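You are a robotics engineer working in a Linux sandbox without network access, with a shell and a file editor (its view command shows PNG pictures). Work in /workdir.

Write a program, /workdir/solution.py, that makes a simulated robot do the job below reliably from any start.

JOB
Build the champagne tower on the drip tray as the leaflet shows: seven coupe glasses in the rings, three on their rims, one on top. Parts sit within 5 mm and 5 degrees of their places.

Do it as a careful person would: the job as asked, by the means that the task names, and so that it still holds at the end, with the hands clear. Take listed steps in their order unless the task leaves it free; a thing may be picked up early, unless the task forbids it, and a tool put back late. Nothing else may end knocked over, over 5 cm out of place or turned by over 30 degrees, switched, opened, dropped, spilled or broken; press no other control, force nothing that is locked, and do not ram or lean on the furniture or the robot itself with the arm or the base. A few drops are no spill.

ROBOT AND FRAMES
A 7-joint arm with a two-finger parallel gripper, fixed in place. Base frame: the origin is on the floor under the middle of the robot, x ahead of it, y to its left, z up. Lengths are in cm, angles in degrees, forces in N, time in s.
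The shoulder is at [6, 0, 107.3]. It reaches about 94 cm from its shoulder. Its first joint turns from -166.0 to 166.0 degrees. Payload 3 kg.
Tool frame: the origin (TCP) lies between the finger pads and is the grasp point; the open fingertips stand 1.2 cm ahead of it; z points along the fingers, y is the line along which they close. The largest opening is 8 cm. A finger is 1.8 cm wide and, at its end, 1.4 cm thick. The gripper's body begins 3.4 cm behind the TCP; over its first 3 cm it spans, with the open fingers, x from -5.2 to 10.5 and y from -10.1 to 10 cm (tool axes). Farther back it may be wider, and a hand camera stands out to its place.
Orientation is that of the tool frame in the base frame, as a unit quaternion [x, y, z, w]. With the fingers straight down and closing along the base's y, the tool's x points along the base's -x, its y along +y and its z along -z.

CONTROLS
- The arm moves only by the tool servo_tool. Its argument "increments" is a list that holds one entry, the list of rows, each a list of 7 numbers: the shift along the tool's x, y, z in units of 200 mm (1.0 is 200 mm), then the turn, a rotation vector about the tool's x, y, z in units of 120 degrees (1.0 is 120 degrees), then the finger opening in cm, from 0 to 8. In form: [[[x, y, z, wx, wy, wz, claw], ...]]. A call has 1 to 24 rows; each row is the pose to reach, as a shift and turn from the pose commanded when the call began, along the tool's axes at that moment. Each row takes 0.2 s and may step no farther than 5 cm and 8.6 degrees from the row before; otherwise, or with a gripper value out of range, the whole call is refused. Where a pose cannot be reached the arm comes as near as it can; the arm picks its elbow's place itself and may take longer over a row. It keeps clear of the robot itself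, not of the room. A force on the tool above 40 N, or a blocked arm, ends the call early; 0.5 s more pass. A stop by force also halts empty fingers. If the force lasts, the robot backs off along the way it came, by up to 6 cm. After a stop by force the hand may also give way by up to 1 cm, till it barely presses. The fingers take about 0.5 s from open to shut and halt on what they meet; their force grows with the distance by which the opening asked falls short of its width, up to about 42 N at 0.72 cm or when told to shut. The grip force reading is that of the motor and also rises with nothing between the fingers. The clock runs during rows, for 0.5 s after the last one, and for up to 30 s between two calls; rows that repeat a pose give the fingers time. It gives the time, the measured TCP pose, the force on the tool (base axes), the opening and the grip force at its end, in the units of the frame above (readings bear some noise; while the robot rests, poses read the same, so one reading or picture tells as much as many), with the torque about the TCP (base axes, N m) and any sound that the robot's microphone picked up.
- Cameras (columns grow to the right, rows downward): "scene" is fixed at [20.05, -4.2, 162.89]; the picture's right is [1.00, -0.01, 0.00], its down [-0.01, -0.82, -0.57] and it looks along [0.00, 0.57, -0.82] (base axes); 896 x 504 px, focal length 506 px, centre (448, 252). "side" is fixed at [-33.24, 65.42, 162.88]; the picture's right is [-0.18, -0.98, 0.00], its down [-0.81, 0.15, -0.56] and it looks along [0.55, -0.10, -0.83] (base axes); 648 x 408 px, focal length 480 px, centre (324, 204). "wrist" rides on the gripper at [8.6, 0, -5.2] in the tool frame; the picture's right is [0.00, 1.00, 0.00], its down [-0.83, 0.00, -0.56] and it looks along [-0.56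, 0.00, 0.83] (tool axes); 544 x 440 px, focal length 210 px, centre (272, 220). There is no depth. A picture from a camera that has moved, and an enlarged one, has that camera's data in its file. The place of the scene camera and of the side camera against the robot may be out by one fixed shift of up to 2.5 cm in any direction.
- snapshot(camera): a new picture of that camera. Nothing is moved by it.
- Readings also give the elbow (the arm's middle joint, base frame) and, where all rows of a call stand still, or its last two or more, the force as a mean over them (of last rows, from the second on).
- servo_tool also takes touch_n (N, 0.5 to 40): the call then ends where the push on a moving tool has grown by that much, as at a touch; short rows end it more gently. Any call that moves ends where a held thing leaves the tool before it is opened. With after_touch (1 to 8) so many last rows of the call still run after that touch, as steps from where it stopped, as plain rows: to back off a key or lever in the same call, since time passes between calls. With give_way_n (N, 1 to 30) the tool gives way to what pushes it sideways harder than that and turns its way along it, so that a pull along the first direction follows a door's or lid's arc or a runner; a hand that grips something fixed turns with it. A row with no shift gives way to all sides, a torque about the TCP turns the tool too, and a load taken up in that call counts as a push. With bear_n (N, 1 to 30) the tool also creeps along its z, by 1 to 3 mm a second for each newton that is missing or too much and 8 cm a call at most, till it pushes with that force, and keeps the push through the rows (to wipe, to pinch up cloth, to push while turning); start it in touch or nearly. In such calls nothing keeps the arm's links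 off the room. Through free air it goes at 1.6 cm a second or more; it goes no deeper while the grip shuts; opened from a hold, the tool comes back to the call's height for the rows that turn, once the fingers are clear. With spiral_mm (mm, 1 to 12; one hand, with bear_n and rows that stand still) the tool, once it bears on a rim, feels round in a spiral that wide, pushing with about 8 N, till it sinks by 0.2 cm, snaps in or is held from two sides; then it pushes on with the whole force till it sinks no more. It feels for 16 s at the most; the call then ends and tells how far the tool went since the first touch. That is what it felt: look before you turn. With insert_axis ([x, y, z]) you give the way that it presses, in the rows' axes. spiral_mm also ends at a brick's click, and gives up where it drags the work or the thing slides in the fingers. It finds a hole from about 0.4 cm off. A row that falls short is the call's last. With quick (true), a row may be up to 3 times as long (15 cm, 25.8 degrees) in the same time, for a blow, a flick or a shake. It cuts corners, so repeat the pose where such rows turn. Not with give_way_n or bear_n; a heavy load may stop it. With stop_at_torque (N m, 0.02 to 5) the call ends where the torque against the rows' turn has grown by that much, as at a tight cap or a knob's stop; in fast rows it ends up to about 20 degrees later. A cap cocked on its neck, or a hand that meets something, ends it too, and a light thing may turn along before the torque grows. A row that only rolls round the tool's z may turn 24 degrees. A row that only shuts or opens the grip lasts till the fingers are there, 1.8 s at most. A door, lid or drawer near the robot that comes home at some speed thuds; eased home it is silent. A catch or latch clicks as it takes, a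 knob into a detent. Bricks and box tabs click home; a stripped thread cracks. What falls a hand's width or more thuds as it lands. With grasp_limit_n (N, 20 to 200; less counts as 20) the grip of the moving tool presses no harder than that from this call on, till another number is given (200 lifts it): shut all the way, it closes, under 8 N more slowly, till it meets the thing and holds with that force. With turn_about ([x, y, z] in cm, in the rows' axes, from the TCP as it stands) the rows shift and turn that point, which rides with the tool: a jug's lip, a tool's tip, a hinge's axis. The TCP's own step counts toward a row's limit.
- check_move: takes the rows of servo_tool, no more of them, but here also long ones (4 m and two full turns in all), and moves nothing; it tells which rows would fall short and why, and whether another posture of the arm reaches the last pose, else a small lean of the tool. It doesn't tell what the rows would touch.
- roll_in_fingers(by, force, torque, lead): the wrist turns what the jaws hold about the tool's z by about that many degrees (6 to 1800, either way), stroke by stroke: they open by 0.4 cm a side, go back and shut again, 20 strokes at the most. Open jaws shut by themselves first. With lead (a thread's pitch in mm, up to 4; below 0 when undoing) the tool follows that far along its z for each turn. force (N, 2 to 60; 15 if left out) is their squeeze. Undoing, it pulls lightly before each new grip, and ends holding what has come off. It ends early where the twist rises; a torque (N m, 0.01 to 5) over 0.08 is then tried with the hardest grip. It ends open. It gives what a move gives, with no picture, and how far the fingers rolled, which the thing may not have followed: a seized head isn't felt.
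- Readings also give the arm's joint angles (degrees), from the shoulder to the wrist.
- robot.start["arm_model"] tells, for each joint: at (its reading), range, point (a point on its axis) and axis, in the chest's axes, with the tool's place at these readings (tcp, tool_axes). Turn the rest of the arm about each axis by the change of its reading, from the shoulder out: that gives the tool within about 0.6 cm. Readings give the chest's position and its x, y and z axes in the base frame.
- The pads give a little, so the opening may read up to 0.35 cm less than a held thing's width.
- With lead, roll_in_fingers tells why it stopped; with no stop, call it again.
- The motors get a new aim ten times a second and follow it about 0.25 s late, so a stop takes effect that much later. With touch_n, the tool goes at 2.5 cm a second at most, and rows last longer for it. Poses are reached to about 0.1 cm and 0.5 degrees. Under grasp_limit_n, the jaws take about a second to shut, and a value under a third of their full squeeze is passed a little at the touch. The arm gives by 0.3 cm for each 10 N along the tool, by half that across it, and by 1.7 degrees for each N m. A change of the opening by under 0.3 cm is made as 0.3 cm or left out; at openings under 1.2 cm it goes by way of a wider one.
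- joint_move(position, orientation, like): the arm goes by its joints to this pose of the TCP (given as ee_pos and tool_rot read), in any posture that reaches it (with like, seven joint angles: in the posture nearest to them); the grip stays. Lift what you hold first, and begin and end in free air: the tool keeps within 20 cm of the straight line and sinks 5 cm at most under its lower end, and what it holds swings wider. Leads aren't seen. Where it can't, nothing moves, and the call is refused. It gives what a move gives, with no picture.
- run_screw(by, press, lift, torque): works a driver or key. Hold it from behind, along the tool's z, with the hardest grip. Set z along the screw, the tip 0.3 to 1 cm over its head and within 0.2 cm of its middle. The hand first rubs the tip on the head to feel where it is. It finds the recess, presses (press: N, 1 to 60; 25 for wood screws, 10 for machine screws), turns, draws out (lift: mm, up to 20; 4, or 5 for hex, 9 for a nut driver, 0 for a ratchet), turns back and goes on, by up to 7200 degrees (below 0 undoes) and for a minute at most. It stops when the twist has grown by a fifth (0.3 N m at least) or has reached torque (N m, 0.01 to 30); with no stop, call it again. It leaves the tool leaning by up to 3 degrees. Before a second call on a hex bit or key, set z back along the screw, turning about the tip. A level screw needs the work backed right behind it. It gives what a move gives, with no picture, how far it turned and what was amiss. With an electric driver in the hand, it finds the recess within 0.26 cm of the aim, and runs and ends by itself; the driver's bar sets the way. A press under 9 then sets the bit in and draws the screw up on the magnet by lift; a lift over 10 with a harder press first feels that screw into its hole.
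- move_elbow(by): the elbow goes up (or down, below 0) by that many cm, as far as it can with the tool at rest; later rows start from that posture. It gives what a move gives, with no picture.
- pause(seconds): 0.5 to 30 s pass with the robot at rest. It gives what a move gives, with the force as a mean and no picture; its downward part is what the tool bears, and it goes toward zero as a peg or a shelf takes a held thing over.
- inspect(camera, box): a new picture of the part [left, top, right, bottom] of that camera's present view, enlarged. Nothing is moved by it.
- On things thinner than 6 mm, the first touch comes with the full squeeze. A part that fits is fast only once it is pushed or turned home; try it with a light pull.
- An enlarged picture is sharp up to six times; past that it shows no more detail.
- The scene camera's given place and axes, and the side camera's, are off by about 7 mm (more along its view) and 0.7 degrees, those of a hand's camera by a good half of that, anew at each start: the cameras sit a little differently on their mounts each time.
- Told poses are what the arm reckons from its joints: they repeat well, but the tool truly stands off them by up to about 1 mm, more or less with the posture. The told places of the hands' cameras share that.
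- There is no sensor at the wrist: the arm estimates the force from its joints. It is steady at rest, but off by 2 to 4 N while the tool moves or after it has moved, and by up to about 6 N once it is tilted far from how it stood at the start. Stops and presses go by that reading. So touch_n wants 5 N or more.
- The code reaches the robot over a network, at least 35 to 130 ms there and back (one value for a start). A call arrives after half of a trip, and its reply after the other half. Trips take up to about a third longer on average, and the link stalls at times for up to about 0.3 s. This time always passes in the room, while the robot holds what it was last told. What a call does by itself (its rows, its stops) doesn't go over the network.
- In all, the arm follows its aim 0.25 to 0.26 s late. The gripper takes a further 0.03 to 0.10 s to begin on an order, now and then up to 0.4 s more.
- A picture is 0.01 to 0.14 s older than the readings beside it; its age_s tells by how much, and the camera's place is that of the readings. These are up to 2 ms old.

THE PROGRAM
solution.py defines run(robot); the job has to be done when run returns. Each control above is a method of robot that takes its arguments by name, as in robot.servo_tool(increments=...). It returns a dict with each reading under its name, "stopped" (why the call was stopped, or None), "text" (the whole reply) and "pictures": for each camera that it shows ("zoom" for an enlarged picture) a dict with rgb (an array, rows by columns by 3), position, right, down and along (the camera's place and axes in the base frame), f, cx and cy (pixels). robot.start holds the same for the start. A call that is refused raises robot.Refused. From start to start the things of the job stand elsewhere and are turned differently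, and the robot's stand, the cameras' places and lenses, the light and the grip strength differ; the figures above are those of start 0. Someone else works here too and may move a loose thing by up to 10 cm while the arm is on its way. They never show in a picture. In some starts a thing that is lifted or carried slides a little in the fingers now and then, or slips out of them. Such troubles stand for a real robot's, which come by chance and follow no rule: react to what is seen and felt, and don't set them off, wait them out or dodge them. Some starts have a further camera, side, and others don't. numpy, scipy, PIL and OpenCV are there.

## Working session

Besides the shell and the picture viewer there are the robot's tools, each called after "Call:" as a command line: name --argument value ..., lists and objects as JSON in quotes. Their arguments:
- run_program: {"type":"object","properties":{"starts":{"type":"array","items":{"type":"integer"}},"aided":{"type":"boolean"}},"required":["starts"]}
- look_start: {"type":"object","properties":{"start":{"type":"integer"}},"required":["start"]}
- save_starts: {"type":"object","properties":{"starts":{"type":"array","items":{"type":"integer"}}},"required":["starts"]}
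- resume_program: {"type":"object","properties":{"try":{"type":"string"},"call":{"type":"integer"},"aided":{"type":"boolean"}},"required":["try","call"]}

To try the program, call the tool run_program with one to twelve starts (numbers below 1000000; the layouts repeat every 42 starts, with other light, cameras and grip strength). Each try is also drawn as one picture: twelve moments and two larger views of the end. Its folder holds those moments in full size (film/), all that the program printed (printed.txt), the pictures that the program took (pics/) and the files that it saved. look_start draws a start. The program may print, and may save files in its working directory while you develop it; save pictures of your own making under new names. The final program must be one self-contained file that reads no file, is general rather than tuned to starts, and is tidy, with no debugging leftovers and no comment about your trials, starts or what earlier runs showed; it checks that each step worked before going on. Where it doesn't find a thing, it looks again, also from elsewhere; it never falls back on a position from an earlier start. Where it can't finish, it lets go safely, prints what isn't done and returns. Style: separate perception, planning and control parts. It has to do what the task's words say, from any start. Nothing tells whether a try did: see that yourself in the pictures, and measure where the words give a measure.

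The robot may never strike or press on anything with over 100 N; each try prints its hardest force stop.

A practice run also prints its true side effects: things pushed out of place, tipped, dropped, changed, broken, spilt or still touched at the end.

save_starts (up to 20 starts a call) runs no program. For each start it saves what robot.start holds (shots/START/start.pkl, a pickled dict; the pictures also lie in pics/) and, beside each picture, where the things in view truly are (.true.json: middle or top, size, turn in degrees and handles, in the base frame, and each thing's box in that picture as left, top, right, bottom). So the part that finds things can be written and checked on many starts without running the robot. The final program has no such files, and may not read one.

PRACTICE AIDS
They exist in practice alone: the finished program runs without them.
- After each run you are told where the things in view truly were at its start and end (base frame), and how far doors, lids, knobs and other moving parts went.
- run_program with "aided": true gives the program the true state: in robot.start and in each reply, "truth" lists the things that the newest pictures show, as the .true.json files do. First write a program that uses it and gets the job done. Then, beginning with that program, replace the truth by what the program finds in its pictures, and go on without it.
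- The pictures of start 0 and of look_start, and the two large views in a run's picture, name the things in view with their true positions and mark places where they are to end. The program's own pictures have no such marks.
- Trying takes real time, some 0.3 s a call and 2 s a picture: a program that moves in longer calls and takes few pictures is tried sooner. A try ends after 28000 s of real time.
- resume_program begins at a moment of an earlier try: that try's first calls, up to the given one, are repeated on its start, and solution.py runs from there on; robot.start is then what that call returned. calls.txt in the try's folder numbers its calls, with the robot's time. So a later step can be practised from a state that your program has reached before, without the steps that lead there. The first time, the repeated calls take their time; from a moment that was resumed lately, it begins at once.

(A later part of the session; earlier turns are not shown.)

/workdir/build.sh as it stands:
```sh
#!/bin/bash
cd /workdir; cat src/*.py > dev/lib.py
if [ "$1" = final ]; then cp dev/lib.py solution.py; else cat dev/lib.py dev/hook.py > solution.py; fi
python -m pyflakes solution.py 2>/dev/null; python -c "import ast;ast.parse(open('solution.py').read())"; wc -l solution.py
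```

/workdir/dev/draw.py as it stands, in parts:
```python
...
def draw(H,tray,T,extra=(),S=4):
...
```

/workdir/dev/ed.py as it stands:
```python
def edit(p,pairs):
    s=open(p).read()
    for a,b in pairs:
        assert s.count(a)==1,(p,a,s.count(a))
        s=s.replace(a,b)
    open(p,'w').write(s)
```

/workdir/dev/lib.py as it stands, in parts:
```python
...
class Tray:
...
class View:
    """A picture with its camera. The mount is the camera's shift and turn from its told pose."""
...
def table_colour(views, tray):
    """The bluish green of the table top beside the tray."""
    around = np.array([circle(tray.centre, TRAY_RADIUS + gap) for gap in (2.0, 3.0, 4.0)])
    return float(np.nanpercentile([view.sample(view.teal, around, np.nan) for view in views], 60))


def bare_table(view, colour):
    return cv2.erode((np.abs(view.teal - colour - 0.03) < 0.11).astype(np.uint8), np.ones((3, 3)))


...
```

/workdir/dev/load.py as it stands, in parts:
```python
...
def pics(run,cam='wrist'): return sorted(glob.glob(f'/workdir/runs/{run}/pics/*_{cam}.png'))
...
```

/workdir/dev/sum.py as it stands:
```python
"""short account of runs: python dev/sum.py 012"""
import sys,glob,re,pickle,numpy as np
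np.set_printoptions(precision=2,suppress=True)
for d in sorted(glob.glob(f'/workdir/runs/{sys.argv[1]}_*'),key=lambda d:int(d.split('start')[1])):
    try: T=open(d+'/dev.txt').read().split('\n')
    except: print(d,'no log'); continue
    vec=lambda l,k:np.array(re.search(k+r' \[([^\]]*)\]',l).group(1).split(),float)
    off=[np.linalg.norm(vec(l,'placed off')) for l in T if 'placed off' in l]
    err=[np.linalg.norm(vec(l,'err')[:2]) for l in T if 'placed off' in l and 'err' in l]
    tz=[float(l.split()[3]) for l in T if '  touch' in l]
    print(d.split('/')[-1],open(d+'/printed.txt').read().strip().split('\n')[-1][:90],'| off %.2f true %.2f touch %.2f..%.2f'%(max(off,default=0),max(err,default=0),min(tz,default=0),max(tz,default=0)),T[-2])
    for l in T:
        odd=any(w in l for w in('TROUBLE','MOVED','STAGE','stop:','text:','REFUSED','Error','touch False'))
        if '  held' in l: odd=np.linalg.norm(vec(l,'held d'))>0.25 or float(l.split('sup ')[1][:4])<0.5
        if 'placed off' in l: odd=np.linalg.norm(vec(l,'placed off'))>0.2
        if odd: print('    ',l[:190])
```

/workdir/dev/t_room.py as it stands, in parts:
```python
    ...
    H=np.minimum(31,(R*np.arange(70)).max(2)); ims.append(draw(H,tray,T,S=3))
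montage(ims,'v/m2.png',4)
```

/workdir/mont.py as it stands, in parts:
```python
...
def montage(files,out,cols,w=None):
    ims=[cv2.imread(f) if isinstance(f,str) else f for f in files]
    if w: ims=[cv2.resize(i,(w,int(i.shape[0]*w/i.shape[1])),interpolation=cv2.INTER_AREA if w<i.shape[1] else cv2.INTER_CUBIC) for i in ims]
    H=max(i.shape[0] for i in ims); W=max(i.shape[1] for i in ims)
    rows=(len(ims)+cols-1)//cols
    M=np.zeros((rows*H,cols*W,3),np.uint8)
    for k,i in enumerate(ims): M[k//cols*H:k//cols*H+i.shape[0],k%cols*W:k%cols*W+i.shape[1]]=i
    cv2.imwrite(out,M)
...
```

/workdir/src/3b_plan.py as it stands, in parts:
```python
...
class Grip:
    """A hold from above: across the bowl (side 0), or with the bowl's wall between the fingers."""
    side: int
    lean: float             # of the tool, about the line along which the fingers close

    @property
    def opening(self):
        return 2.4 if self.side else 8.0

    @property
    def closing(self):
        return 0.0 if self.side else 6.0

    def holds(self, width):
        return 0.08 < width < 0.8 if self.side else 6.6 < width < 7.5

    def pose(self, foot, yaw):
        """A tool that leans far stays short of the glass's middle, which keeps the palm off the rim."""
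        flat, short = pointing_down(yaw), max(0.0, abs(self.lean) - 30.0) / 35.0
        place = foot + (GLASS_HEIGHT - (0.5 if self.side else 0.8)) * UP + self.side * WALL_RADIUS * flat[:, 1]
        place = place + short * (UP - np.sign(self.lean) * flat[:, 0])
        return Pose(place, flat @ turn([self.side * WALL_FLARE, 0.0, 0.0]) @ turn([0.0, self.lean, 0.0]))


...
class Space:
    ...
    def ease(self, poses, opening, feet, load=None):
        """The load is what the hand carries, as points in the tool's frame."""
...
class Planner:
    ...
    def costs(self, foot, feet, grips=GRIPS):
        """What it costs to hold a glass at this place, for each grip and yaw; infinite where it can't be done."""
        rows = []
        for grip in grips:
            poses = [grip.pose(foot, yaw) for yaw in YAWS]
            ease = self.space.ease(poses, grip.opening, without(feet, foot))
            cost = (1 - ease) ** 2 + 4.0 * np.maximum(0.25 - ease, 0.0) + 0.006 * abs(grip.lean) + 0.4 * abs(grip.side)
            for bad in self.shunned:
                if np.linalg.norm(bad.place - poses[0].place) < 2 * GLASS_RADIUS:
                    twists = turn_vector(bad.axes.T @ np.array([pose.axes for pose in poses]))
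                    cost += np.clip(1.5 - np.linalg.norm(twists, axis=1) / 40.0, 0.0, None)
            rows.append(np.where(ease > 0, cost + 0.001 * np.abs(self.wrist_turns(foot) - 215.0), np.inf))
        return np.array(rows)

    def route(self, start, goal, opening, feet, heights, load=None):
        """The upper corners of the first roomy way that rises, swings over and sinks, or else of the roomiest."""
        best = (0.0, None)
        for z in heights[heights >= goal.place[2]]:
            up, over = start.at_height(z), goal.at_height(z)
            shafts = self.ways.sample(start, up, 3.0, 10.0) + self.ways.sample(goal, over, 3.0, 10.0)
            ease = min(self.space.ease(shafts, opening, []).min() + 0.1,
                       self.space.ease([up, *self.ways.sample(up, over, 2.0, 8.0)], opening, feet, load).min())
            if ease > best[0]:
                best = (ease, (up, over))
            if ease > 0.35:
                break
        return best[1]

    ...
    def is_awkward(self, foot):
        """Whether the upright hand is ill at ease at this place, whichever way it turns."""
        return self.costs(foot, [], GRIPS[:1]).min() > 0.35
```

```bash
cd /workdir && python - <<'E'
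import sys; sys.path.insert(0,'dev')
from ed import edit
edit('src/3b_plan.py',[
('''            cost = (1 - ease) ** 2 + 4.0 * np.maximum(0.25 - ease, 0.0) + 0.006 * abs(grip.lean) + 0.4 * abs(grip.side)
''','''            cost = grip.cost + (1 - ease) ** 2 + 4.0 * np.maximum(0.25 - ease, 0.0)
'''),
('''    def holds(self, width):''','''    @property
    def cost(self):
        return 0.4 * abs(self.side) + 0.006 * abs(self.lean) + 0.02 * max(0.0, abs(self.lean) - 35.0)

    def holds(self, width):'''),
('''        best = (0.0, None)
        for z in heights[''','''        best, enough = (0.0, None), min(0.35, 0.8 * self.space.ease([start, goal], opening, []).min())
        for z in heights['''),
('''            if ease > 0.35:
''','''            if ease > max(enough, 0.0):
'''),
])
E
./build.sh; python dev/t_plan.py 012_start4 94.8 11.5 | head -2 & python dev/t_plan.py 012_start6 > /tmp/o6; wait; head -4 /tmp/o6
```

```text
1375 solution.py
   0       Grip(side=0, lean=35) r 90 psi 348 344 [0. 1.] z 94 e 108.0 2.7s
   1       Grip(side=0, lean=0) r 62 psi 216 216 [1. 1.] z 94 e 108.0 2.6s
   0       Grip(side=0, lean=-24) r 68 psi 234 233 [0.9 1. ] z 99 e 108.0 2.8s
   1       Grip(side=0, lean=-35) r 24 psi 310 225 [0.9 0.7] z 94 e 108.0 3.6s
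   2       Grip(side=0, lean=24) r 27 psi 115 108 [0.6 1. ] z 93 e 108.0 2.3s
   3       Grip(side=0, lean=0) r 57 psi 171 170 [1. 1.] z 93 e 108.0 2.2s
```

```bash
cd /workdir && python - <<'E'
import sys; sys.path.insert(0,'dev')
from ed import edit
edit('src/3b_plan.py',[
('''cost = grip.cost + (1 - ease) ** 2 + 4.0 * np.maximum(0.25 - ease, 0.0)''','''cost = grip.cost + (1 - ease) ** 2 + 0.1 * (1 - ease) / np.maximum(ease, 0.01)'''),
('GRIPS[:1]).min() > 0.35','GRIPS[:1]).min() > 0.45'),
])
E
./build.sh; python dev/t_plan.py 012_start4 94.8 11.5 2>&1 | head -2 & python dev/t_plan.py 012_start6 > /tmp/o6; wait; head -4 /tmp/o6
```

```text
1375 solution.py
   0       Grip(side=0, lean=44) r 90 psi 353 344 [0.1 1. ] z 94 e 108.0 2.7s
   1       Grip(side=0, lean=0) r 62 psi 216 216 [1. 1.] z 94 e 108.0 2.7s
   0       Grip(side=0, lean=-24) r 68 psi 234 233 [0.9 1. ] z 99 e 108.0 2.7s
   1       Grip(side=0, lean=-35) r 24 psi 315 225 [1.  0.7] z 94 e 108.0 3.3s
   2       Grip(side=0, lean=24) r 27 psi 115 108 [0.6 1. ] z 93 e 108.0 2.2s
   3       Grip(side=0, lean=0) r 57 psi 171 170 [1. 1.] z 93 e 108.0 2.0s
```

Call:
run_program --starts '[0,4,6,3]' --aided true

```text
start 0: the program ran to its end; ended at 520 s after 319 calls; force stops 0; side effects: none; picture: runs/013_start0/film.png
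truly, at the start (base frame, cm): drip tray middle [21.9, 52.3, 74.9], turned -45.0 degrees; coupe glass middle [6.0, 68.2, 78.4], turned -36.0 degrees; coupe glass middle [36.2, 38.0, 78.4], turned -45.0 degrees; coupe glass middle [2.1, 56.5, 78.4], turned -45.0 degrees; coupe glass middle [29.5, 17.5, 78.4], turned 14.0 degrees; coupe glass middle [16.4, 71.4, 78.4], turned -45.0 degrees; coupe glass middle [41.0, 45.9, 78.4], turned -42.0 degrees; coupe glass middle [-5.2, 63.4, 78.4], turned -10.0 degrees; coupe glass middle [34.8, 27.6, 78.4], turned -46.0 degrees; coupe glass middle [6.9, 82.4, 78.4], turned 14.0 degrees; coupe glass middle [56.0, 44.3, 78.4], turned -53.0 degrees; coupe glass middle [3.6, 44.5, 78.4], turned 41.0 degrees; truffle pack middle [-7.1, 75.0, 74.9], turned 41.0 degrees
truly, at the end (base frame, cm): drip tray middle [21.9, 52.3, 74.9], turned -45.0 degrees; coupe glass middle [16.6, 57.7, 78.9], turned -46.0 degrees; coupe glass middle [20.7, 56.5, 87.7], turned -20.0 degrees; coupe glass middle [26.2, 51.2, 87.7], turned -69.0 degrees; coupe glass middle [21.9, 52.3, 78.9], turned 54.0 degrees; coupe glass middle [29.2, 54.2, 78.9], turned -60.0 degrees; coupe glass middle [18.7, 49.1, 87.7], turned -22.0 degrees; coupe glass middle [14.6, 50.3, 78.9], turned -30.0 degrees; coupe glass middle [21.9, 52.2, 96.5], turned -17.0 degrees; coupe glass middle [19.9, 45.0, 78.9], turned -6.0 degrees; coupe glass middle [27.3, 46.9, 78.9], turned -28.0 degrees; coupe glass middle [23.9, 59.6, 78.9], turned 21.0 degrees; tower leaflet middle [40.0, 71.2, 87.3], turned -47.0 degrees
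truly, parts that move: pink favor box inner wall turns from 90 (shut) to 0 (open) degrees: -0 at the start, -0 to -0 on the way, -0 at the end; pink favor box right front ear turns from 90 (shut) to 0 (open) degrees: -0 at the start, -0 to -0 on the way, -0 at the end; pink favor box wall top turns from 90 (shut) to 0 (open) degrees: -0 at the start, -0 to -0 on the way, -0 at the end; pink favor box front wall turns from 90 (shut) to 0 (open) degrees: -0 at the start, -0 to -0 on the way, -0 at the end; pink favor box left front ear turns from 90 (shut) to 0 (open) degrees: -0 at the start, -0 to -0 on the way, -0 at the end
The tower stands.

start 4: the program ran to its end; ended at 510 s after 314 calls; force stops 0; side effects: none; picture: runs/013_start4/film.png
truly, at the start (base frame, cm): drip tray middle [60.8, 20.5, 74.9], turned -45.0 degrees; coupe glass middle [33.2, 19.9, 78.4], turned -130.0 degrees; coupe glass middle [73.3, 4.0, 78.4], turned -35.0 degrees; coupe glass middle [42.0, 28.4, 78.4], turned -32.0 degrees; coupe glass middle [56.7, -1.3, 78.4], turned 46.0 degrees; coupe glass middle [48.5, 40.3, 78.4], turned -13.0 degrees; coupe glass middle [81.6, 16.2, 78.4], turned -47.0 degrees; coupe glass middle [37.1, 37.1, 78.4], turned -45.0 degrees; coupe glass middle [67.3, -6.5, 78.4], turned -91.0 degrees; coupe glass middle [55.6, 55.0, 78.4], turned 138.0 degrees; coupe glass middle [91.0, 8.1, 78.4], turned -144.0 degrees; coupe glass middle [44.6, 11.3, 78.4], turned -61.0 degrees; truffle pack middle [31.8, 43.1, 74.9], turned 41.0 degrees
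truly, at the end (base frame, cm): drip tray middle [60.8, 20.5, 74.9], turned -45.0 degrees; coupe glass middle [57.7, 17.4, 87.7], turned -150.0 degrees; coupe glass middle [59.6, 24.8, 87.7], turned -15.0 degrees; coupe glass middle [55.4, 25.9, 78.9], turned -42.0 degrees; coupe glass middle [53.3, 18.5, 78.9], turned 65.0 degrees; coupe glass middle [66.1, 15.0, 78.9], turned -43.0 degrees; coupe glass middle [65.0, 19.3, 87.7], turned -42.0 degrees; coupe glass middle [68.1, 22.5, 78.9], turned -75.0 degrees; coupe glass middle [58.8, 13.2, 78.9], turned -71.0 degrees; coupe glass middle [60.7, 20.5, 96.5], turned 113.0 degrees; coupe glass middle [60.6, 20.5, 78.9], turned -129.0 degrees; coupe glass middle [62.8, 27.8, 78.9], turned -51.0 degrees
truly, parts that move: pink favor box inner wall turns from 90 (shut) to 0 (open) degrees: -0 at the start, -0 to -0 on the way, -0 at the end; pink favor box wall top turns from 90 (shut) to 0 (open) degrees: -0 at the start, -0 to -0 on the way, -0 at the end; pink favor box right front ear turns from 90 (shut) to 0 (open) degrees: -0 at the start, -0 to -0 on the way, -0 at the end; pink favor box front wall turns from 90 (shut) to 0 (open) degrees: -0 at the start, -0 to -0 on the way, -0 at the end; pink favor box left front ear turns from 90 (shut) to 0 (open) degrees: -0 at the start, -0 to -0 on the way, -0 at the end
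The tower stands.

start 6: the program ran to its end; ended at 1963 s after 1503 calls; force stops 0; side effects: none; picture: runs/013_start6/film.png
truly, at the start (base frame, cm): drip tray middle [47.5, 16.5, 74.9], turned -90.0 degrees; coupe glass middle [47.4, 39.6, 78.4], turned -89.0 degrees; coupe glass middle [43.3, -8.4, 78.4], turned -101.0 degrees; coupe glass middle [36.5, 33.5, 78.4], turned -90.0 degrees; coupe glass middle [28.5, 8.0, 78.4], turned -104.0 degrees; coupe glass middle [58.5, 36.4, 78.4], turned 175.0 degrees; coupe glass middle [55.9, -2.8, 78.4], turned -120.0 degrees; coupe glass middle [30.4, 49.5, 78.4], turned -134.0 degrees; coupe glass middle [32.5, -7.0, 78.4], turned 69.0 degrees; coupe glass middle [61.1, 51.7, 78.4], turned 156.0 degrees; coupe glass middle [73.2, -10.5, 78.4], turned -48.0 degrees; coupe glass middle [30.8, 23.9, 78.4], turned -88.0 degrees; tower leaflet middle [74.3, 19.9, 87.3], turned -88.0 degrees; round balloon middle [45.0, -20.8, 85.2], turned -88.0 degrees; star balloon middle [57.2, -27.0, 88.6], turned -95.0 degrees
truly, at the end (base frame, cm): drip tray middle [47.5, 16.5, 74.9], turned -90.0 degrees; coupe glass middle [47.4, 39.8, 78.4], turned -88.0 degrees; coupe glass middle [43.3, -8.4, 78.4], turned -101.0 degrees; coupe glass middle [47.6, 24.2, 78.9], turned -105.0 degrees; coupe glass middle [47.4, 9.0, 78.9], turned -144.0 degrees; coupe glass middle [54.0, 12.8, 78.9], turned 155.0 degrees; coupe glass middle [49.7, 12.7, 87.7], turned -115.0 degrees; coupe glass middle [40.9, 20.4, 78.9], turned -167.0 degrees; coupe glass middle [40.8, 12.8, 78.9], turned 140.0 degrees; coupe glass middle [54.1, 20.2, 78.9], turned 137.0 degrees; coupe glass middle [47.4, 16.8, 79.2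], turned -7.0 degrees; coupe glass middle [30.8, 23.9, 78.4], turned -88.0 degrees; round balloon middle [45.0, -20.8, 85.2], turned -88.0 degrees; star balloon middle [57.2, -27.0, 88.6], turned -95.0 degrees; tower leaflet middle [74.3, 19.9, 87.3], turned -88.0 degrees; heart balloon middle [35.0, -31.4, 84.5], turned -102.0 degrees
truly, parts that move: pink favor box inner wall turns from 90 (shut) to 0 (open) degrees: -0 at the start, -0 to -0 on the way, -0 at the end; pink favor box right front ear turns from 90 (shut) to 0 (open) degrees: -0 at the start, -0 to -0 on the way, -0 at the end; pink favor box wall top turns from 90 (shut) to 0 (open) degrees: -0 at the start, -0 to -0 on the way, -0 at the end; pink favor box front wall turns from 90 (shut) to 0 (open) degrees: -0 at the start, -0 to -0 on the way, -0 at the end; pink favor box left front ear turns from 90 (shut) to 0 (open) degrees: -0 at the start, -0 to -0 on the way, -0 at the end
Looking round again: the glass does not stand where it was put.
Looking round again: a glass is not where it was.
Looking round again: a glass is not where it was.
Looking round again: a glass is not where it was.
Looking round again: the glass does not sit down in its place.
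Looking round again: a glass is not where it was.
Looking round again: the glass does not sit down in its place.
Looking round again: the glass does not sit down in its place.
Not done: the glasses don't stay in their places; 8 of 11 glasses stand in the tower.

start 3: the program ran to its end; ended at 846 s after 607 calls; force stops 0; side effects: none; picture: runs/013_start3/film.png
truly, at the start (base frame, cm): drip tray middle [47.5, 11.5, 74.9], turned -90.0 degrees; coupe glass middle [46.9, 31.9, 78.4], turned -90.0 degrees; coupe glass middle [47.9, -7.4, 78.4], turned -81.0 degrees; coupe glass middle [28.1, 36.3, 78.4], turned -172.0 degrees; coupe glass middle [35.9, -10.2, 78.4], turned -120.0 degrees; coupe glass middle [58.0, 31.3, 78.4], turned -133.0 degrees; coupe glass middle [67.2, -18.8, 78.4], turned -164.0 degrees; coupe glass middle [37.4, 39.1, 78.4], turned -90.0 degrees; coupe glass middle [35.2, -22.8, 78.4], turned -136.0 degrees; coupe glass middle [63.5, 44.4, 78.4], turned -132.0 degrees; coupe glass middle [54.2, -17.4, 78.4], turned -113.0 degrees; coupe glass middle [26.5, 5.7, 78.4], turned 155.0 degrees; tower leaflet middle [74.9, 11.5, 87.3], turned -90.0 degrees; truffle pack middle [43.0, 48.0, 74.9], turned -4.0 degrees; round balloon middle [45.0, -25.8, 85.2], turned -88.0 degrees
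truly, at the end (base frame, cm): drip tray middle [47.5, 11.5, 74.9], turned -90.0 degrees; coupe glass middle [47.5, 19.1, 78.9], turned -100.0 degrees; coupe glass middle [40.9, 15.3, 78.9], turned -86.0 degrees; coupe glass middle [40.8, 7.7, 78.9], turned -111.0 degrees; coupe glass middle [54.0, 7.7, 78.9], turned -95.0 degrees; coupe glass middle [47.3, 3.8, 78.9], turned -158.0 degrees; coupe glass middle [49.7, 15.3, 87.7], turned -130.0 degrees; coupe glass middle [47.5, 11.5, 78.9], turned -125.0 degrees; coupe glass middle [54.0, 15.3, 78.9], turned -81.0 degrees; coupe glass middle [43.0, 11.5, 87.7], turned 173.0 degrees; coupe glass middle [49.7, 7.8, 87.7], turned -83.0 degrees; coupe glass middle [26.5, 5.7, 78.4], turned 155.0 degrees; round balloon middle [45.0, -25.8, 85.2], turned -88.0 degrees; star balloon middle [57.2, -32.0, 88.6], turned -95.0 degrees; tower leaflet middle [74.9, 11.5, 87.3], turned -90.0 degrees; heart balloon middle [35.0, -36.4, 84.5], turned -102.0 degrees
truly, parts that move: pink favor box inner wall turns from 90 (shut) to 0 (open) degrees: -0 at the start, -0 to -0 on the way, -0 at the end; pink favor box wall top turns from 90 (shut) to 0 (open) degrees: -0 at the start, -0 to -0 on the way, -0 at the end; pink favor box right front ear turns from 90 (shut) to 0 (open) degrees: -0 at the start, -0 to -0 on the way, -0 at the end; pink favor box front wall turns from 90 (shut) to 0 (open) degrees: -0 at the start, -0 to -0 on the way, -0 at the end; pink favor box left front ear turns from 90 (shut) to 0 (open) degrees: -0 at the start, -0 to -0 on the way, -0 at the end
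Looking round again: a glass is not where it was.
Looking round again: no glass can be brought to the next place.
Looking round again: no glass can be brought to the next place.
Not done: no glass can be brought to the next place; 10 of 11 glasses stand in the tower.
```

```bash
cd /workdir; python dev/sum.py 013 > /tmp/s; grep -v "^     " /tmp/s; echo; for s in 0 4; do grep -A2 "TOWER" runs/013_start$s/dev.txt | cut -c1-220; grep "TROUBLE\|MOVED\|STAGE\|stop:\|text:\|REFUSED\|joint_move\|check:" runs/013_start$s/dev.txt | cut -c1-150; done; echo; grep -n "" runs/013_start6/dev.txt | sed -n 1,75p | cut -c1-200 | grep -v "  see \[\|joint_move\|move_elbow\|REFUSED"
```

```text
013_start0 The tower stands. | off 0.10 true 0.16 touch -0.12..0.05 [319] real 400 s
013_start3 Not done: no glass can be brought to the next place; 10 of 11 glasses stand in the tower. | off 0.14 true 0.18 touch -0.12..0.05 [607] real 640 s
013_start4 The tower stands. | off 0.15 true 0.21 touch -0.15..0.08 [314] real 395 s
013_start6 Not done: the glasses don't stay in their places; 8 of 11 glasses stand in the tower. | off 0.56 true 0.48 touch -0.06..0.59 [1503] real 1555 s

[219] TOWER [0, 1, 2, 3, 4, 5, 6] astray [] tray [np.True_, np.True_, np.True_]
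[219]    sup 0:98/92/82 1:93/92/77 2:78/95/93 3:92/100/93 4:100/80/93 5:100/73/70 6:98/73/73 7:12/12/22 8:23/8/15 9:10/12/0 10:18/10/27
[219]    off [0.07 0.08 0.11 0.15 0.04 0.05 0.06]
--
[287] TOWER [0, 1, 2, 3, 4, 5, 6, 7, 8, 9] astray [] tray [np.True_, np.True_, np.True_]
[287]    sup 0:40/40/30 1:63/68/53 2:75/75/50 3:62/62/77 4:53/60/80 5:78/60/42 6:78/35/58 7:73/85/90 8:92/72/90 9:97/95/93 10:18/12/13
[287]    off [0.07 0.08 0.11 0.15 0.04 0.05 0.06 0.07 0.13 0.19]
--
[318] TOWER [0, 1, 2, 3, 4, 5, 6, 7, 8, 9, 10] astray [] tray [np.True_, np.True_, np.True_]
[318]    sup 0:23/23/15 1:63/72/28 2:53/73/43 3:42/63/80 4:48/52/80 5:75/25/45 6:75/33/20 7:52/67/75 8:77/45/68 9:82/60/67 10:97/95/98
[318]    off [0.07 0.08 0.11 0.15 0.04 0.05 0.06 0.07 0.13 0.19 0.15]
[19] joint_move [87.4, 33.3, 3.1, 76.0, -12.9, 37.1, -161.5]
[30] check: would fall short: row 3, 4, 5 (row 3: the arm would meet the robot's body; short by 0.9 cm and 1.0 degrees; another posture of the arm rea
[33] joint_move [100.8, 33.1, 3.1, 76.4, -12.9, 36.7, -161.8]
[44] check: would fall short: row 10, 11, 12 (row 10: the arm would meet the robot's body; short by 1.0 cm and 1.0 degrees; no clear posture reaches t
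[56] joint_move [25.3, -42.7, -0.5, 133.1, -9.3, 55.5, -164.5]
[69] joint_move [55.6, -19.8, -0.2, 145.1, -16.4, 20.8, -156.7]
[74] joint_move [40.6, -31.7, 1.2, 145.8, -6.9, 88.6, -17.0]
[95] joint_move [89.7, 53.7, 1.7, 49.3, -6.9, 66.2, -152.5]
[212] TOWER [0, 1, 2, 3, 4, 5, 6] astray [] tray [np.True_, np.True_, np.True_]
[212]    sup 0:92/97/92 1:72/97/92 2:62/98/100 3:80/100/100 4:97/95/92 5:100/88/72 6:92/95/78 7:15/23/22 8:5/27/23 9:28/12/23 10:12/12/28
[212]    off [0.26 0.11 0.16 0.08 0.02 0.05 0.18]
--
[282] TOWER [0, 1, 2, 3, 4, 5, 6, 7, 8, 9] astray [] tray [np.True_, np.True_, np.True_]
[282]    sup 0:37/38/25 1:42/72/68 2:43/77/67 3:70/65/87 4:78/57/77 5:77/58/55 6:78/72/32 7:87/93/88 8:87/87/92 9:83/98/90 10:20/13/17
[282]    off [0.26 0.11 0.16 0.08 0.02 0.05 0.18 0.16 0.11 0.11]
--
[313] TOWER [0, 1, 2, 3, 4, 5, 6, 7, 8, 9, 10] astray [] tray [np.True_, np.True_, np.True_]
[313]    sup 0:22/32/12 1:37/75/68 2:27/77/63 3:67/50/83 4:78/47/72 5:80/63/37 6:80/70/22 7:48/73/75 8:77/55/53 9:67/85/57 10:93/93/97
[313]    off [0.26 0.11 0.16 0.08 0.02 0.05 0.18 0.16 0.11 0.11 0.12]
[23] joint_move [73.6, -12.6, 0.9, 138.3, -16.3, 20.4, -156.4]
[42] joint_move [33.5, -42.7, -1.0, 133.0, -9.6, 55.7, -164.0]
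[46] joint_move [3.1, -57.1, -1.3, 140.2, -10.8, 63.2, -162.9]
[254] joint_move [36.1, -39.0, 0.5, 153.3, 0.0, 65.8, -33.3]

11:[75] tray [47.48 16.65 73.95] 29.9 mount [-0.12 -0.14  0.17  0.06 -0.57 -0.11] leaflet [64.83 19.96 73.95] 1.0 11 loose 0 built
12:[75] PLAN 0 slot Grip(side=0, lean=-24) [ 73.26 -10.46  73.95] r68 -> [47.48 16.65 74.45] psi [234. 233.] ease [0.85 1.  ]
15:[83]   grip 7.22 18.8 [-23.0, 39.7, 13.8, 105.5, 27.3, 25.3, -82.1]
16:[86]   held d [-0.19 -0.54 -0.22] tilt 3.6 sup 0.78 err [ 0.01 -0.2  -0.25] tilt 0 w 7.22
17:[89]   held d [ 0.07 -0.04  0.05] tilt 0.3 sup 0.93 err [ 0.01 -0.19 -0.29] tilt 4 w 7.2
18:[92]   touch True 0.12 [-2.4, -0.1, 1.4]
19:[95] TROUBLE in place the glass does not stand where it was put
22:[109] TOWER [0] astray [] tray [np.True_, np.True_, np.True_]
23:[109]    sup 0:77/90/80 1:0/20/0 2:0/18/0 3:0/0/0 4:0/0/0 5:17/0/0 6:22/0/0 7:0/17/13 8:0/0/12 9:15/30/0 10:13/0/10
24:[109]    off [0.18]
35:[170] tray [47.48 16.65 73.95] 29.9 mount [-0.12 -0.14  0.17  0.06 -0.57 -0.11] leaflet [64.83 19.96 73.95] 1.0 10 loose 1 built
36:[170] PLAN 1 slot Grip(side=0, lean=-35) [28.51  8.12 73.95] r24 -> [40.89 12.87 74.45] psi [315. 220.] ease [0.98 0.88]
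37:[173] TROUBLE in still_there a glass is not where it was
38:[173] TROUBLE in pick a glass is not where it was
41:[187] TOWER [0] astray [] tray [np.True_, np.True_, np.True_]
42:[187]    sup 0:73/87/82 1:0/18/0 2:0/17/0 3:0/0/0 4:0/0/13 5:23/0/0 6:17/0/0 7:0/17/13 8:0/0/15 9:13/27/0 10:17/0/12
43:[187]    off [0.18]
54:[248] tray [47.48 16.65 73.95] 29.9 mount [-0.12 -0.14  0.17  0.06 -0.57 -0.11] leaflet [64.83 19.96 73.95] 1.0 10 loose 1 built
55:[248] PLAN 1 slot Grip(side=0, lean=-35) [28.49  8.1  73.95] r24 -> [40.89 12.87 74.45] psi [375. 220.] ease [1.   0.87]
56:[251] TROUBLE in still_there a glass is not where it was
57:[251] TROUBLE in pick a glass is not where it was
60:[265] TOWER [0] astray [] tray [np.True_, np.True_, np.True_]
61:[265]    sup 0:80/87/83 1:0/17/0 2:0/18/0 3:0/0/13 4:0/0/17 5:15/0/0 6:15/0/0 7:0/15/12 8:0/0/12 9:0/27/0 10:12/0/12
62:[265]    off [0.17]
73:[326] tray [47.48 16.65 73.95] 29.9 mount [-0.12 -0.14  0.17  0.06 -0.57 -0.11] leaflet [64.83 19.96 73.95] 1.0 10 loose 1 built
74:[326] PLAN 1 slot Grip(side=0, lean=-44) [32.6  -6.93 73.95] r27 -> [40.89 12.87 74.45] psi [265. 225.] ease [0.74 0.73]
```

```bash
cd /workdir && grep -n "" runs/013_start6/dev.txt | sed -n '75,400p' | cut -c1-170 | grep -v "  see \[\|joint_move\|move_elbow\|REFUSED\|   sup\|   off\|\] tray\|in pick\|  grip" | cut -d: -f2- | head -70; echo; grep "PLAN\|TROUBLE\|MOVED" runs/013_start3/dev.txt | cut -c1-170
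```

```text
[330] TROUBLE in still_there a glass is not where it was
[404] PLAN 1 slot Grip(side=1, lean=0) [32.58 -6.95 73.95] r27 -> [40.89 12.87 74.45] psi [116. 150.] ease [0.48 1.  ]
[417]   held d [ 0.1   0.08 -0.03] tilt 0.5 sup 0.60 err [ 0.03  0.06 -0.05] tilt 1 w 0.42
[420]   held d [-0.01  0.02  0.01] tilt 0.3 sup 0.58 err [ 0.03  0.05 -0.14] tilt 0 w 0.42
[423]   touch True 0.00 [-1.1, 0.9, 1.5]
[426]   placed off [-0.05  0.03  0.  ] target err [ 0.09  0.07 -0.05] tilt 0
[426] PLAN 2 slot Grip(side=0, lean=35) [28.52  8.11 73.95] r24 -> [47.47  9.05 74.45] psi [140. 108.] ease [1.   0.99]
[436]   held d [-0.01  0.01  0.03] tilt 0.2 sup 0.97 err [ 0.05  0.07 -0.04] tilt 0 w 7.17
[439]   held d [0.05 0.01 0.02] tilt 0.3 sup 0.92 err [0.06 0.12 0.04] tilt 0 w 7.17
[442]   touch True 0.04 [-0.6, -0.3, 1.2]
[445]   placed off [0.02 0.06 0.  ] target err [-0.03  0.05 -0.05] tilt 0
[445] PLAN 3 slot Grip(side=0, lean=0) [58.47 36.59 73.95] r64 -> [54.06 12.84 74.45] psi [170. 170.] ease [1. 1.]
[455]   held d [ 0.01  0.11 -0.06] tilt 0.6 sup 0.60 err [ 0.13  0.07 -0.13] tilt 1 w 7.22
[458]   held d [-0.07 -0.02  0.04] tilt 0.9 sup 0.80 err [ 0.06  0.12 -0.09] tilt 1 w 7.22
[461]   touch True -0.01 [-0.6, 0.2, 1.6]
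[464]   placed off [0.03 0.1  0.  ] target err [ 0.06  0.04 -0.05] tilt 0
[464] PLAN 4 slot Grip(side=0, lean=0) [61.14 51.86 73.95] r76 -> [54.07 20.44 74.45] psi [217. 217.] ease [1. 1.]
[475]   held d [-0.04 -0.06 -0.03] tilt 0.6 sup 0.90 err [-0.09  0.11 -0.09] tilt 0 w 7.0
[478]   held d [ 0.03  0.07 -0.01] tilt 0.3 sup 0.80 err [ 0.01  0.21 -0.15] tilt 0 w 7.0
[481]   touch True -0.05 [-1.7, -0.1, 3.8]
[484]   placed off [ 0.02 -0.13  0.  ] target err [-0.03  0.24 -0.05] tilt 0
[484] PLAN 5 slot Grip(side=0, lean=0) [36.44 33.65 73.95] r45 -> [47.5  24.25 74.45] psi [262. 265.] ease [1. 1.]
[494]   held d [ 0.02 -0.03 -0.05] tilt 0.5 sup 0.93 err [-0.07  0.04 -0.04] tilt 0 w 7.08
[497]   held d [-0.02 -0.03  0.01] tilt 0.5 sup 0.98 err [-0.06  0.06 -0.01] tilt 0 w 7.08
[500]   touch True 0.01 [-1.4, -0.5, 2.4]
[503]   placed off [0.01 0.02 0.  ] target err [-0.1   0.05 -0.05] tilt 0
[503] PLAN 6 slot Grip(side=1, lean=0) [30.35 49.71 73.95] r55 -> [40.91 20.47 74.45] psi [188. 185.] ease [1. 1.]
[513]   held d [ 0.09  0.2  -0.11] tilt 0.6 sup 0.63 err [ 0.1   0.   -0.15] tilt 0 w 0.45
[516]   held d [-0.11 -0.05  0.01] tilt 0.1 sup 0.58 err [-0.    0.05 -0.1 ] tilt 1 w 0.45
[519]   touch True -0.06 [-1.4, 1.1, 2.7]
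[522]   placed off [0.02 0.03 0.  ] target err [ 0.01  0.07 -0.05] tilt 0
[532] PLAN 7 slot Grip(side=0, lean=0) [55.92 -2.74 73.95] r50 -> [49.67 12.85 83.25] psi [213. 214.] ease [1. 1.]
[542]   held d [ 0.09  0.05 -0.07] tilt 0.2 sup 0.75 err [-0.01  0.12 -0.12] tilt 0 w 7.22
[545]   held d [ 0.01 -0.02 -0.03] tilt 0.4 sup 0.85 err [ 0.02  0.16 -0.12] tilt 0 w 7.22
[548]   touch True 0.08 [-2.3, 0.4, 1.9]
[551]   placed off [-0.02 -0.16  0.  ] target err [ 0.07  0.35 -0.15] tilt 2
[551] PLAN 8 slot Grip(side=0, lean=0) [47.4  39.74 73.95] r57 -> [49.68 20.45 83.25] psi [216. 215.] ease [1. 1.]
[561]   held d [-0.07  0.08 -0.04] tilt 0.1 sup 0.93 err [ 0.01  0.15 -0.1 ] tilt 0 w 7.06
[564]   held d [ 0.03  0.06 -0.02] tilt 0.2 sup 0.88 err [ 0.05  0.23 -0.08] tilt 0 w 7.06
[567]   touch False 0.51 [-2.0, -0.2, 2.9]
[569]   held d [-0.04 -0.02 -0.02] tilt 0.0 sup 0.87 err [ 0.04  0.18 -0.07] tilt 0 w 7.06
[572]   touch False 0.48 [-2.0, 0.4, 4.7]
[574]   held d [ 0.   -0.05  0.02] tilt 0.2 sup 0.87 err [-0.02  0.12 -0.14] tilt 0 w 7.03
[577]   touch False 0.50 [-0.6, -0.5, 1.3]
[577] TROUBLE in place the glass does not sit down in its place
[579]   held d [-0.06  0.01  0.03] tilt 0.7 sup 1.00 err [-0.06  0.09 -0.09] tilt 1 w 7.03
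[582]   held d [ 0.03 -0.01 -0.  ] tilt 0.5 sup 1.00 err [-0.11  0.18 -0.06] tilt 1 w 7.03
[585]   touch True -0.02 [-1.3, 0.2, 4.0]
[588]   placed off [-0.01 -0.02  0.  ] target err [-0.1   0.14 -0.05] tilt 0
[658] PLAN 7 slot Grip(side=0, lean=0) [49.36 12.37 83.25] r45 -> [49.67 12.85 83.25] psi [214. 214.] ease [1. 1.]
[664] TROUBLE in still_there a glass is not where it was
[735] PLAN 7 slot Grip(side=0, lean=0) [49.37 12.38 83.25] r45 -> [49.67 12.85 83.25] psi [274. 274.] ease [1. 1.]
[745]   held d [0.09 0.34 0.02] tilt 2.5 sup 1.00 err [-0.1   0.11 -0.08] tilt 2 w 7.22
[748]   held d [0.01 0.   0.03] tilt 0.2 sup 1.00 err [-0.12  0.15 -0.11] tilt 0 w 7.22
[751]   touch True 0.14 [-0.2, -1.1, 3.0]
[754]   placed off [-0.17 -0.32  0.  ] target err [-0.03  0.45 -0.15] tilt 3
[754] PLAN 7 slot Grip(side=0, lean=0) [49.5  12.53 83.25] r45 -> [49.67 12.85 83.25] psi [274. 274.] ease [1. 1.]
[764]   held d [0.11 0.23 0.03] tilt 2.2 sup 0.98 err [-0.09  0.14 -0.11] tilt 2 w 7.2
[767]   held d [ 0.04  0.03 -0.02] tilt 0.6 sup 0.97 err [-0.08  0.16 -0.11] tilt 0 w 7.2
[770]   touch True 0.09 [-1.7, -0.4, 1.7]
[773]   placed off [-0.12 -0.34  0.  ] target err [-0.03  0.35 -0.15] tilt 2
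[773] PLAN 7 slot Grip(side=0, lean=0) [49.55 12.51 83.25] r45 -> [49.67 12.85 83.25] psi [274. 274.] ease [1. 1.]
[783]   held d [0.16 0.29 0.01] tilt 2.9 sup 1.00 err [-0.13  0.17 -0.11] tilt 3 w 7.2
[786]   held d [ 0.07 -0.04  0.01] tilt 0.3 sup 1.00 err [-0.09  0.11 -0.08] tilt 0 w 7.2
[789]   touch True 0.10 [-0.2, 0.2, 2.4]
[792]   placed off [-0.12 -0.38  0.  ] target err [-0.03  0.35 -0.15] tilt 2
[792] PLAN 7 slot Grip(side=0, lean=0) [49.55 12.47 83.25] r45 -> [49.67 12.85 83.25] psi [274. 274.] ease [1. 1.]
[802]   held d [ 0.2   0.24 -0.04] tilt 2.4 sup 1.00 err [-0.09  0.16 -0.15] tilt 2 w 7.2
[805]   held d [ 0.02 -0.03  0.06] tilt 0.2 sup 1.00 err [-0.12  0.11 -0.1 ] tilt 0 w 7.2
[808]   touch True 0.10 [-0.2, 0.1, 3.1]

[74] PLAN 0 slot Grip(side=0, lean=24) [37.44 39.05 74.04] r50 -> [47.49 11.45 74.54] psi [134. 135.] ease [1. 1.]
[94] PLAN 1 slot Grip(side=0, lean=-35) [28.12 36.3  74.04] r43 -> [54.07  7.64 74.54] psi [297. 291.] ease [0.61 1.  ]
[98] TROUBLE in still_there a glass is not where it was
[98] TROUBLE in pick a glass is not where it was
[235] PLAN 1 slot Grip(side=0, lean=12) [ 35.9  -10.15  74.04] r32 -> [54.07  7.64 74.54] psi [174. 171.] ease [0.98 1.  ]
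[256] PLAN 2 slot Grip(side=1, lean=0) [ 35.19 -22.8   74.04] r37 -> [54.08 15.24 74.54] psi [178. 179.] ease [0.27 1.  ]
[276] PLAN 3 slot Grip(side=0, lean=44) [28.   36.31 74.04] r42 -> [47.51 19.05 74.54] psi [102. 280.] ease [0.02 0.03]
[281]   see MOVED
[281] PLAN 3 slot Grip(side=0, lean=0) [46.8  31.88 74.04] r52 -> [47.51 19.05 74.54] psi [267. 270.] ease [1. 1.]
[300] PLAN 4 STAGE Grip(side=0, lean=52) [27.8  27.38 74.04] r35 -> [46.93 31.86 74.04] psi [159. 256.] ease [0.13 0.63]
[320] PLAN 4 slot Grip(side=0, lean=12) [47.94 -7.46 74.04] r43 -> [40.92 15.27 74.54] psi [200. 161.] ease [1.   0.64]
[339] PLAN 5 slot Grip(side=0, lean=12) [46.81 31.92 74.04] r52 -> [40.9   7.67 74.54] psi [222. 223.] ease [1.   0.64]
[358] PLAN 6 slot Grip(side=-1, lean=0) [58.01 31.3  74.04] r61 -> [47.47  3.85 74.54] psi [172. 174.] ease [1. 1.]
[389] PLAN 7 slot Grip(side=0, lean=0) [ 54.24 -17.47  74.04] r51 -> [49.68  7.65 83.34] psi [95. 95.] ease [0.68 1.  ]
[409] PLAN 8 slot Grip(side=0, lean=0) [ 67.2  -18.81  74.04] r64 -> [49.7  15.25 83.34] psi [287. 286.] ease [0.8 1. ]
[430] PLAN 9 slot Grip(side=0, lean=0) [63.5  44.37 74.04] r73 -> [43.11 11.46 83.34] psi [202. 168.] ease [1. 1.]
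```

```bash
cd /workdir && cat > dev/map.py <<'E'
import sys,glob; sys.path.insert(0,'dev'); sys.path.insert(0,'.')
from lib import *; from truth import truth; from mont import montage; from draw import draw; from load import *
ims=[]
for run in sys.argv[1:]:
    L=log(run); S=L['survey']; tray=Tray(*S['tray']); R=np.unpackbits(S['heights'])[:141*141*70].reshape(141,141,70)>0
    im=draw(np.minimum(31,(R*np.arange(70)).max(2)),tray,[],S['loose'],S=3); cv2.putText(im,run,(5,15),0,.5,(255,255,255)); ims.append(im)
montage(ims,'v/m2.png',4)
E
python dev/map.py 013_start0 013_start3 013_start4 013_start6; python - <<'E'
import sys; sys.path.insert(0,'/workdir/dev'); sys.path.insert(0,'/workdir')
from lib import *; from load import *; from mont import montage
L=log('013_start3'); S=L['survey']; tray=Tray(*S['tray']); V=[View(pic(f),S['mount']) for f in pics('013_start3')[1:24]]
col=table_colour(V,tray); ims=[]
for i in (8,9,10,14,15,19):
    v=V[i]; im=v.rgb[...,::-1].astype(np.uint8).copy(); m=bare_table(v,col)>0; im[m]=im[m]//2+np.array([0,100,0],np.uint8); ims.append(im)
montage(ims,'/workdir/v/m.png',3)
E
```

```text
(no output)
```

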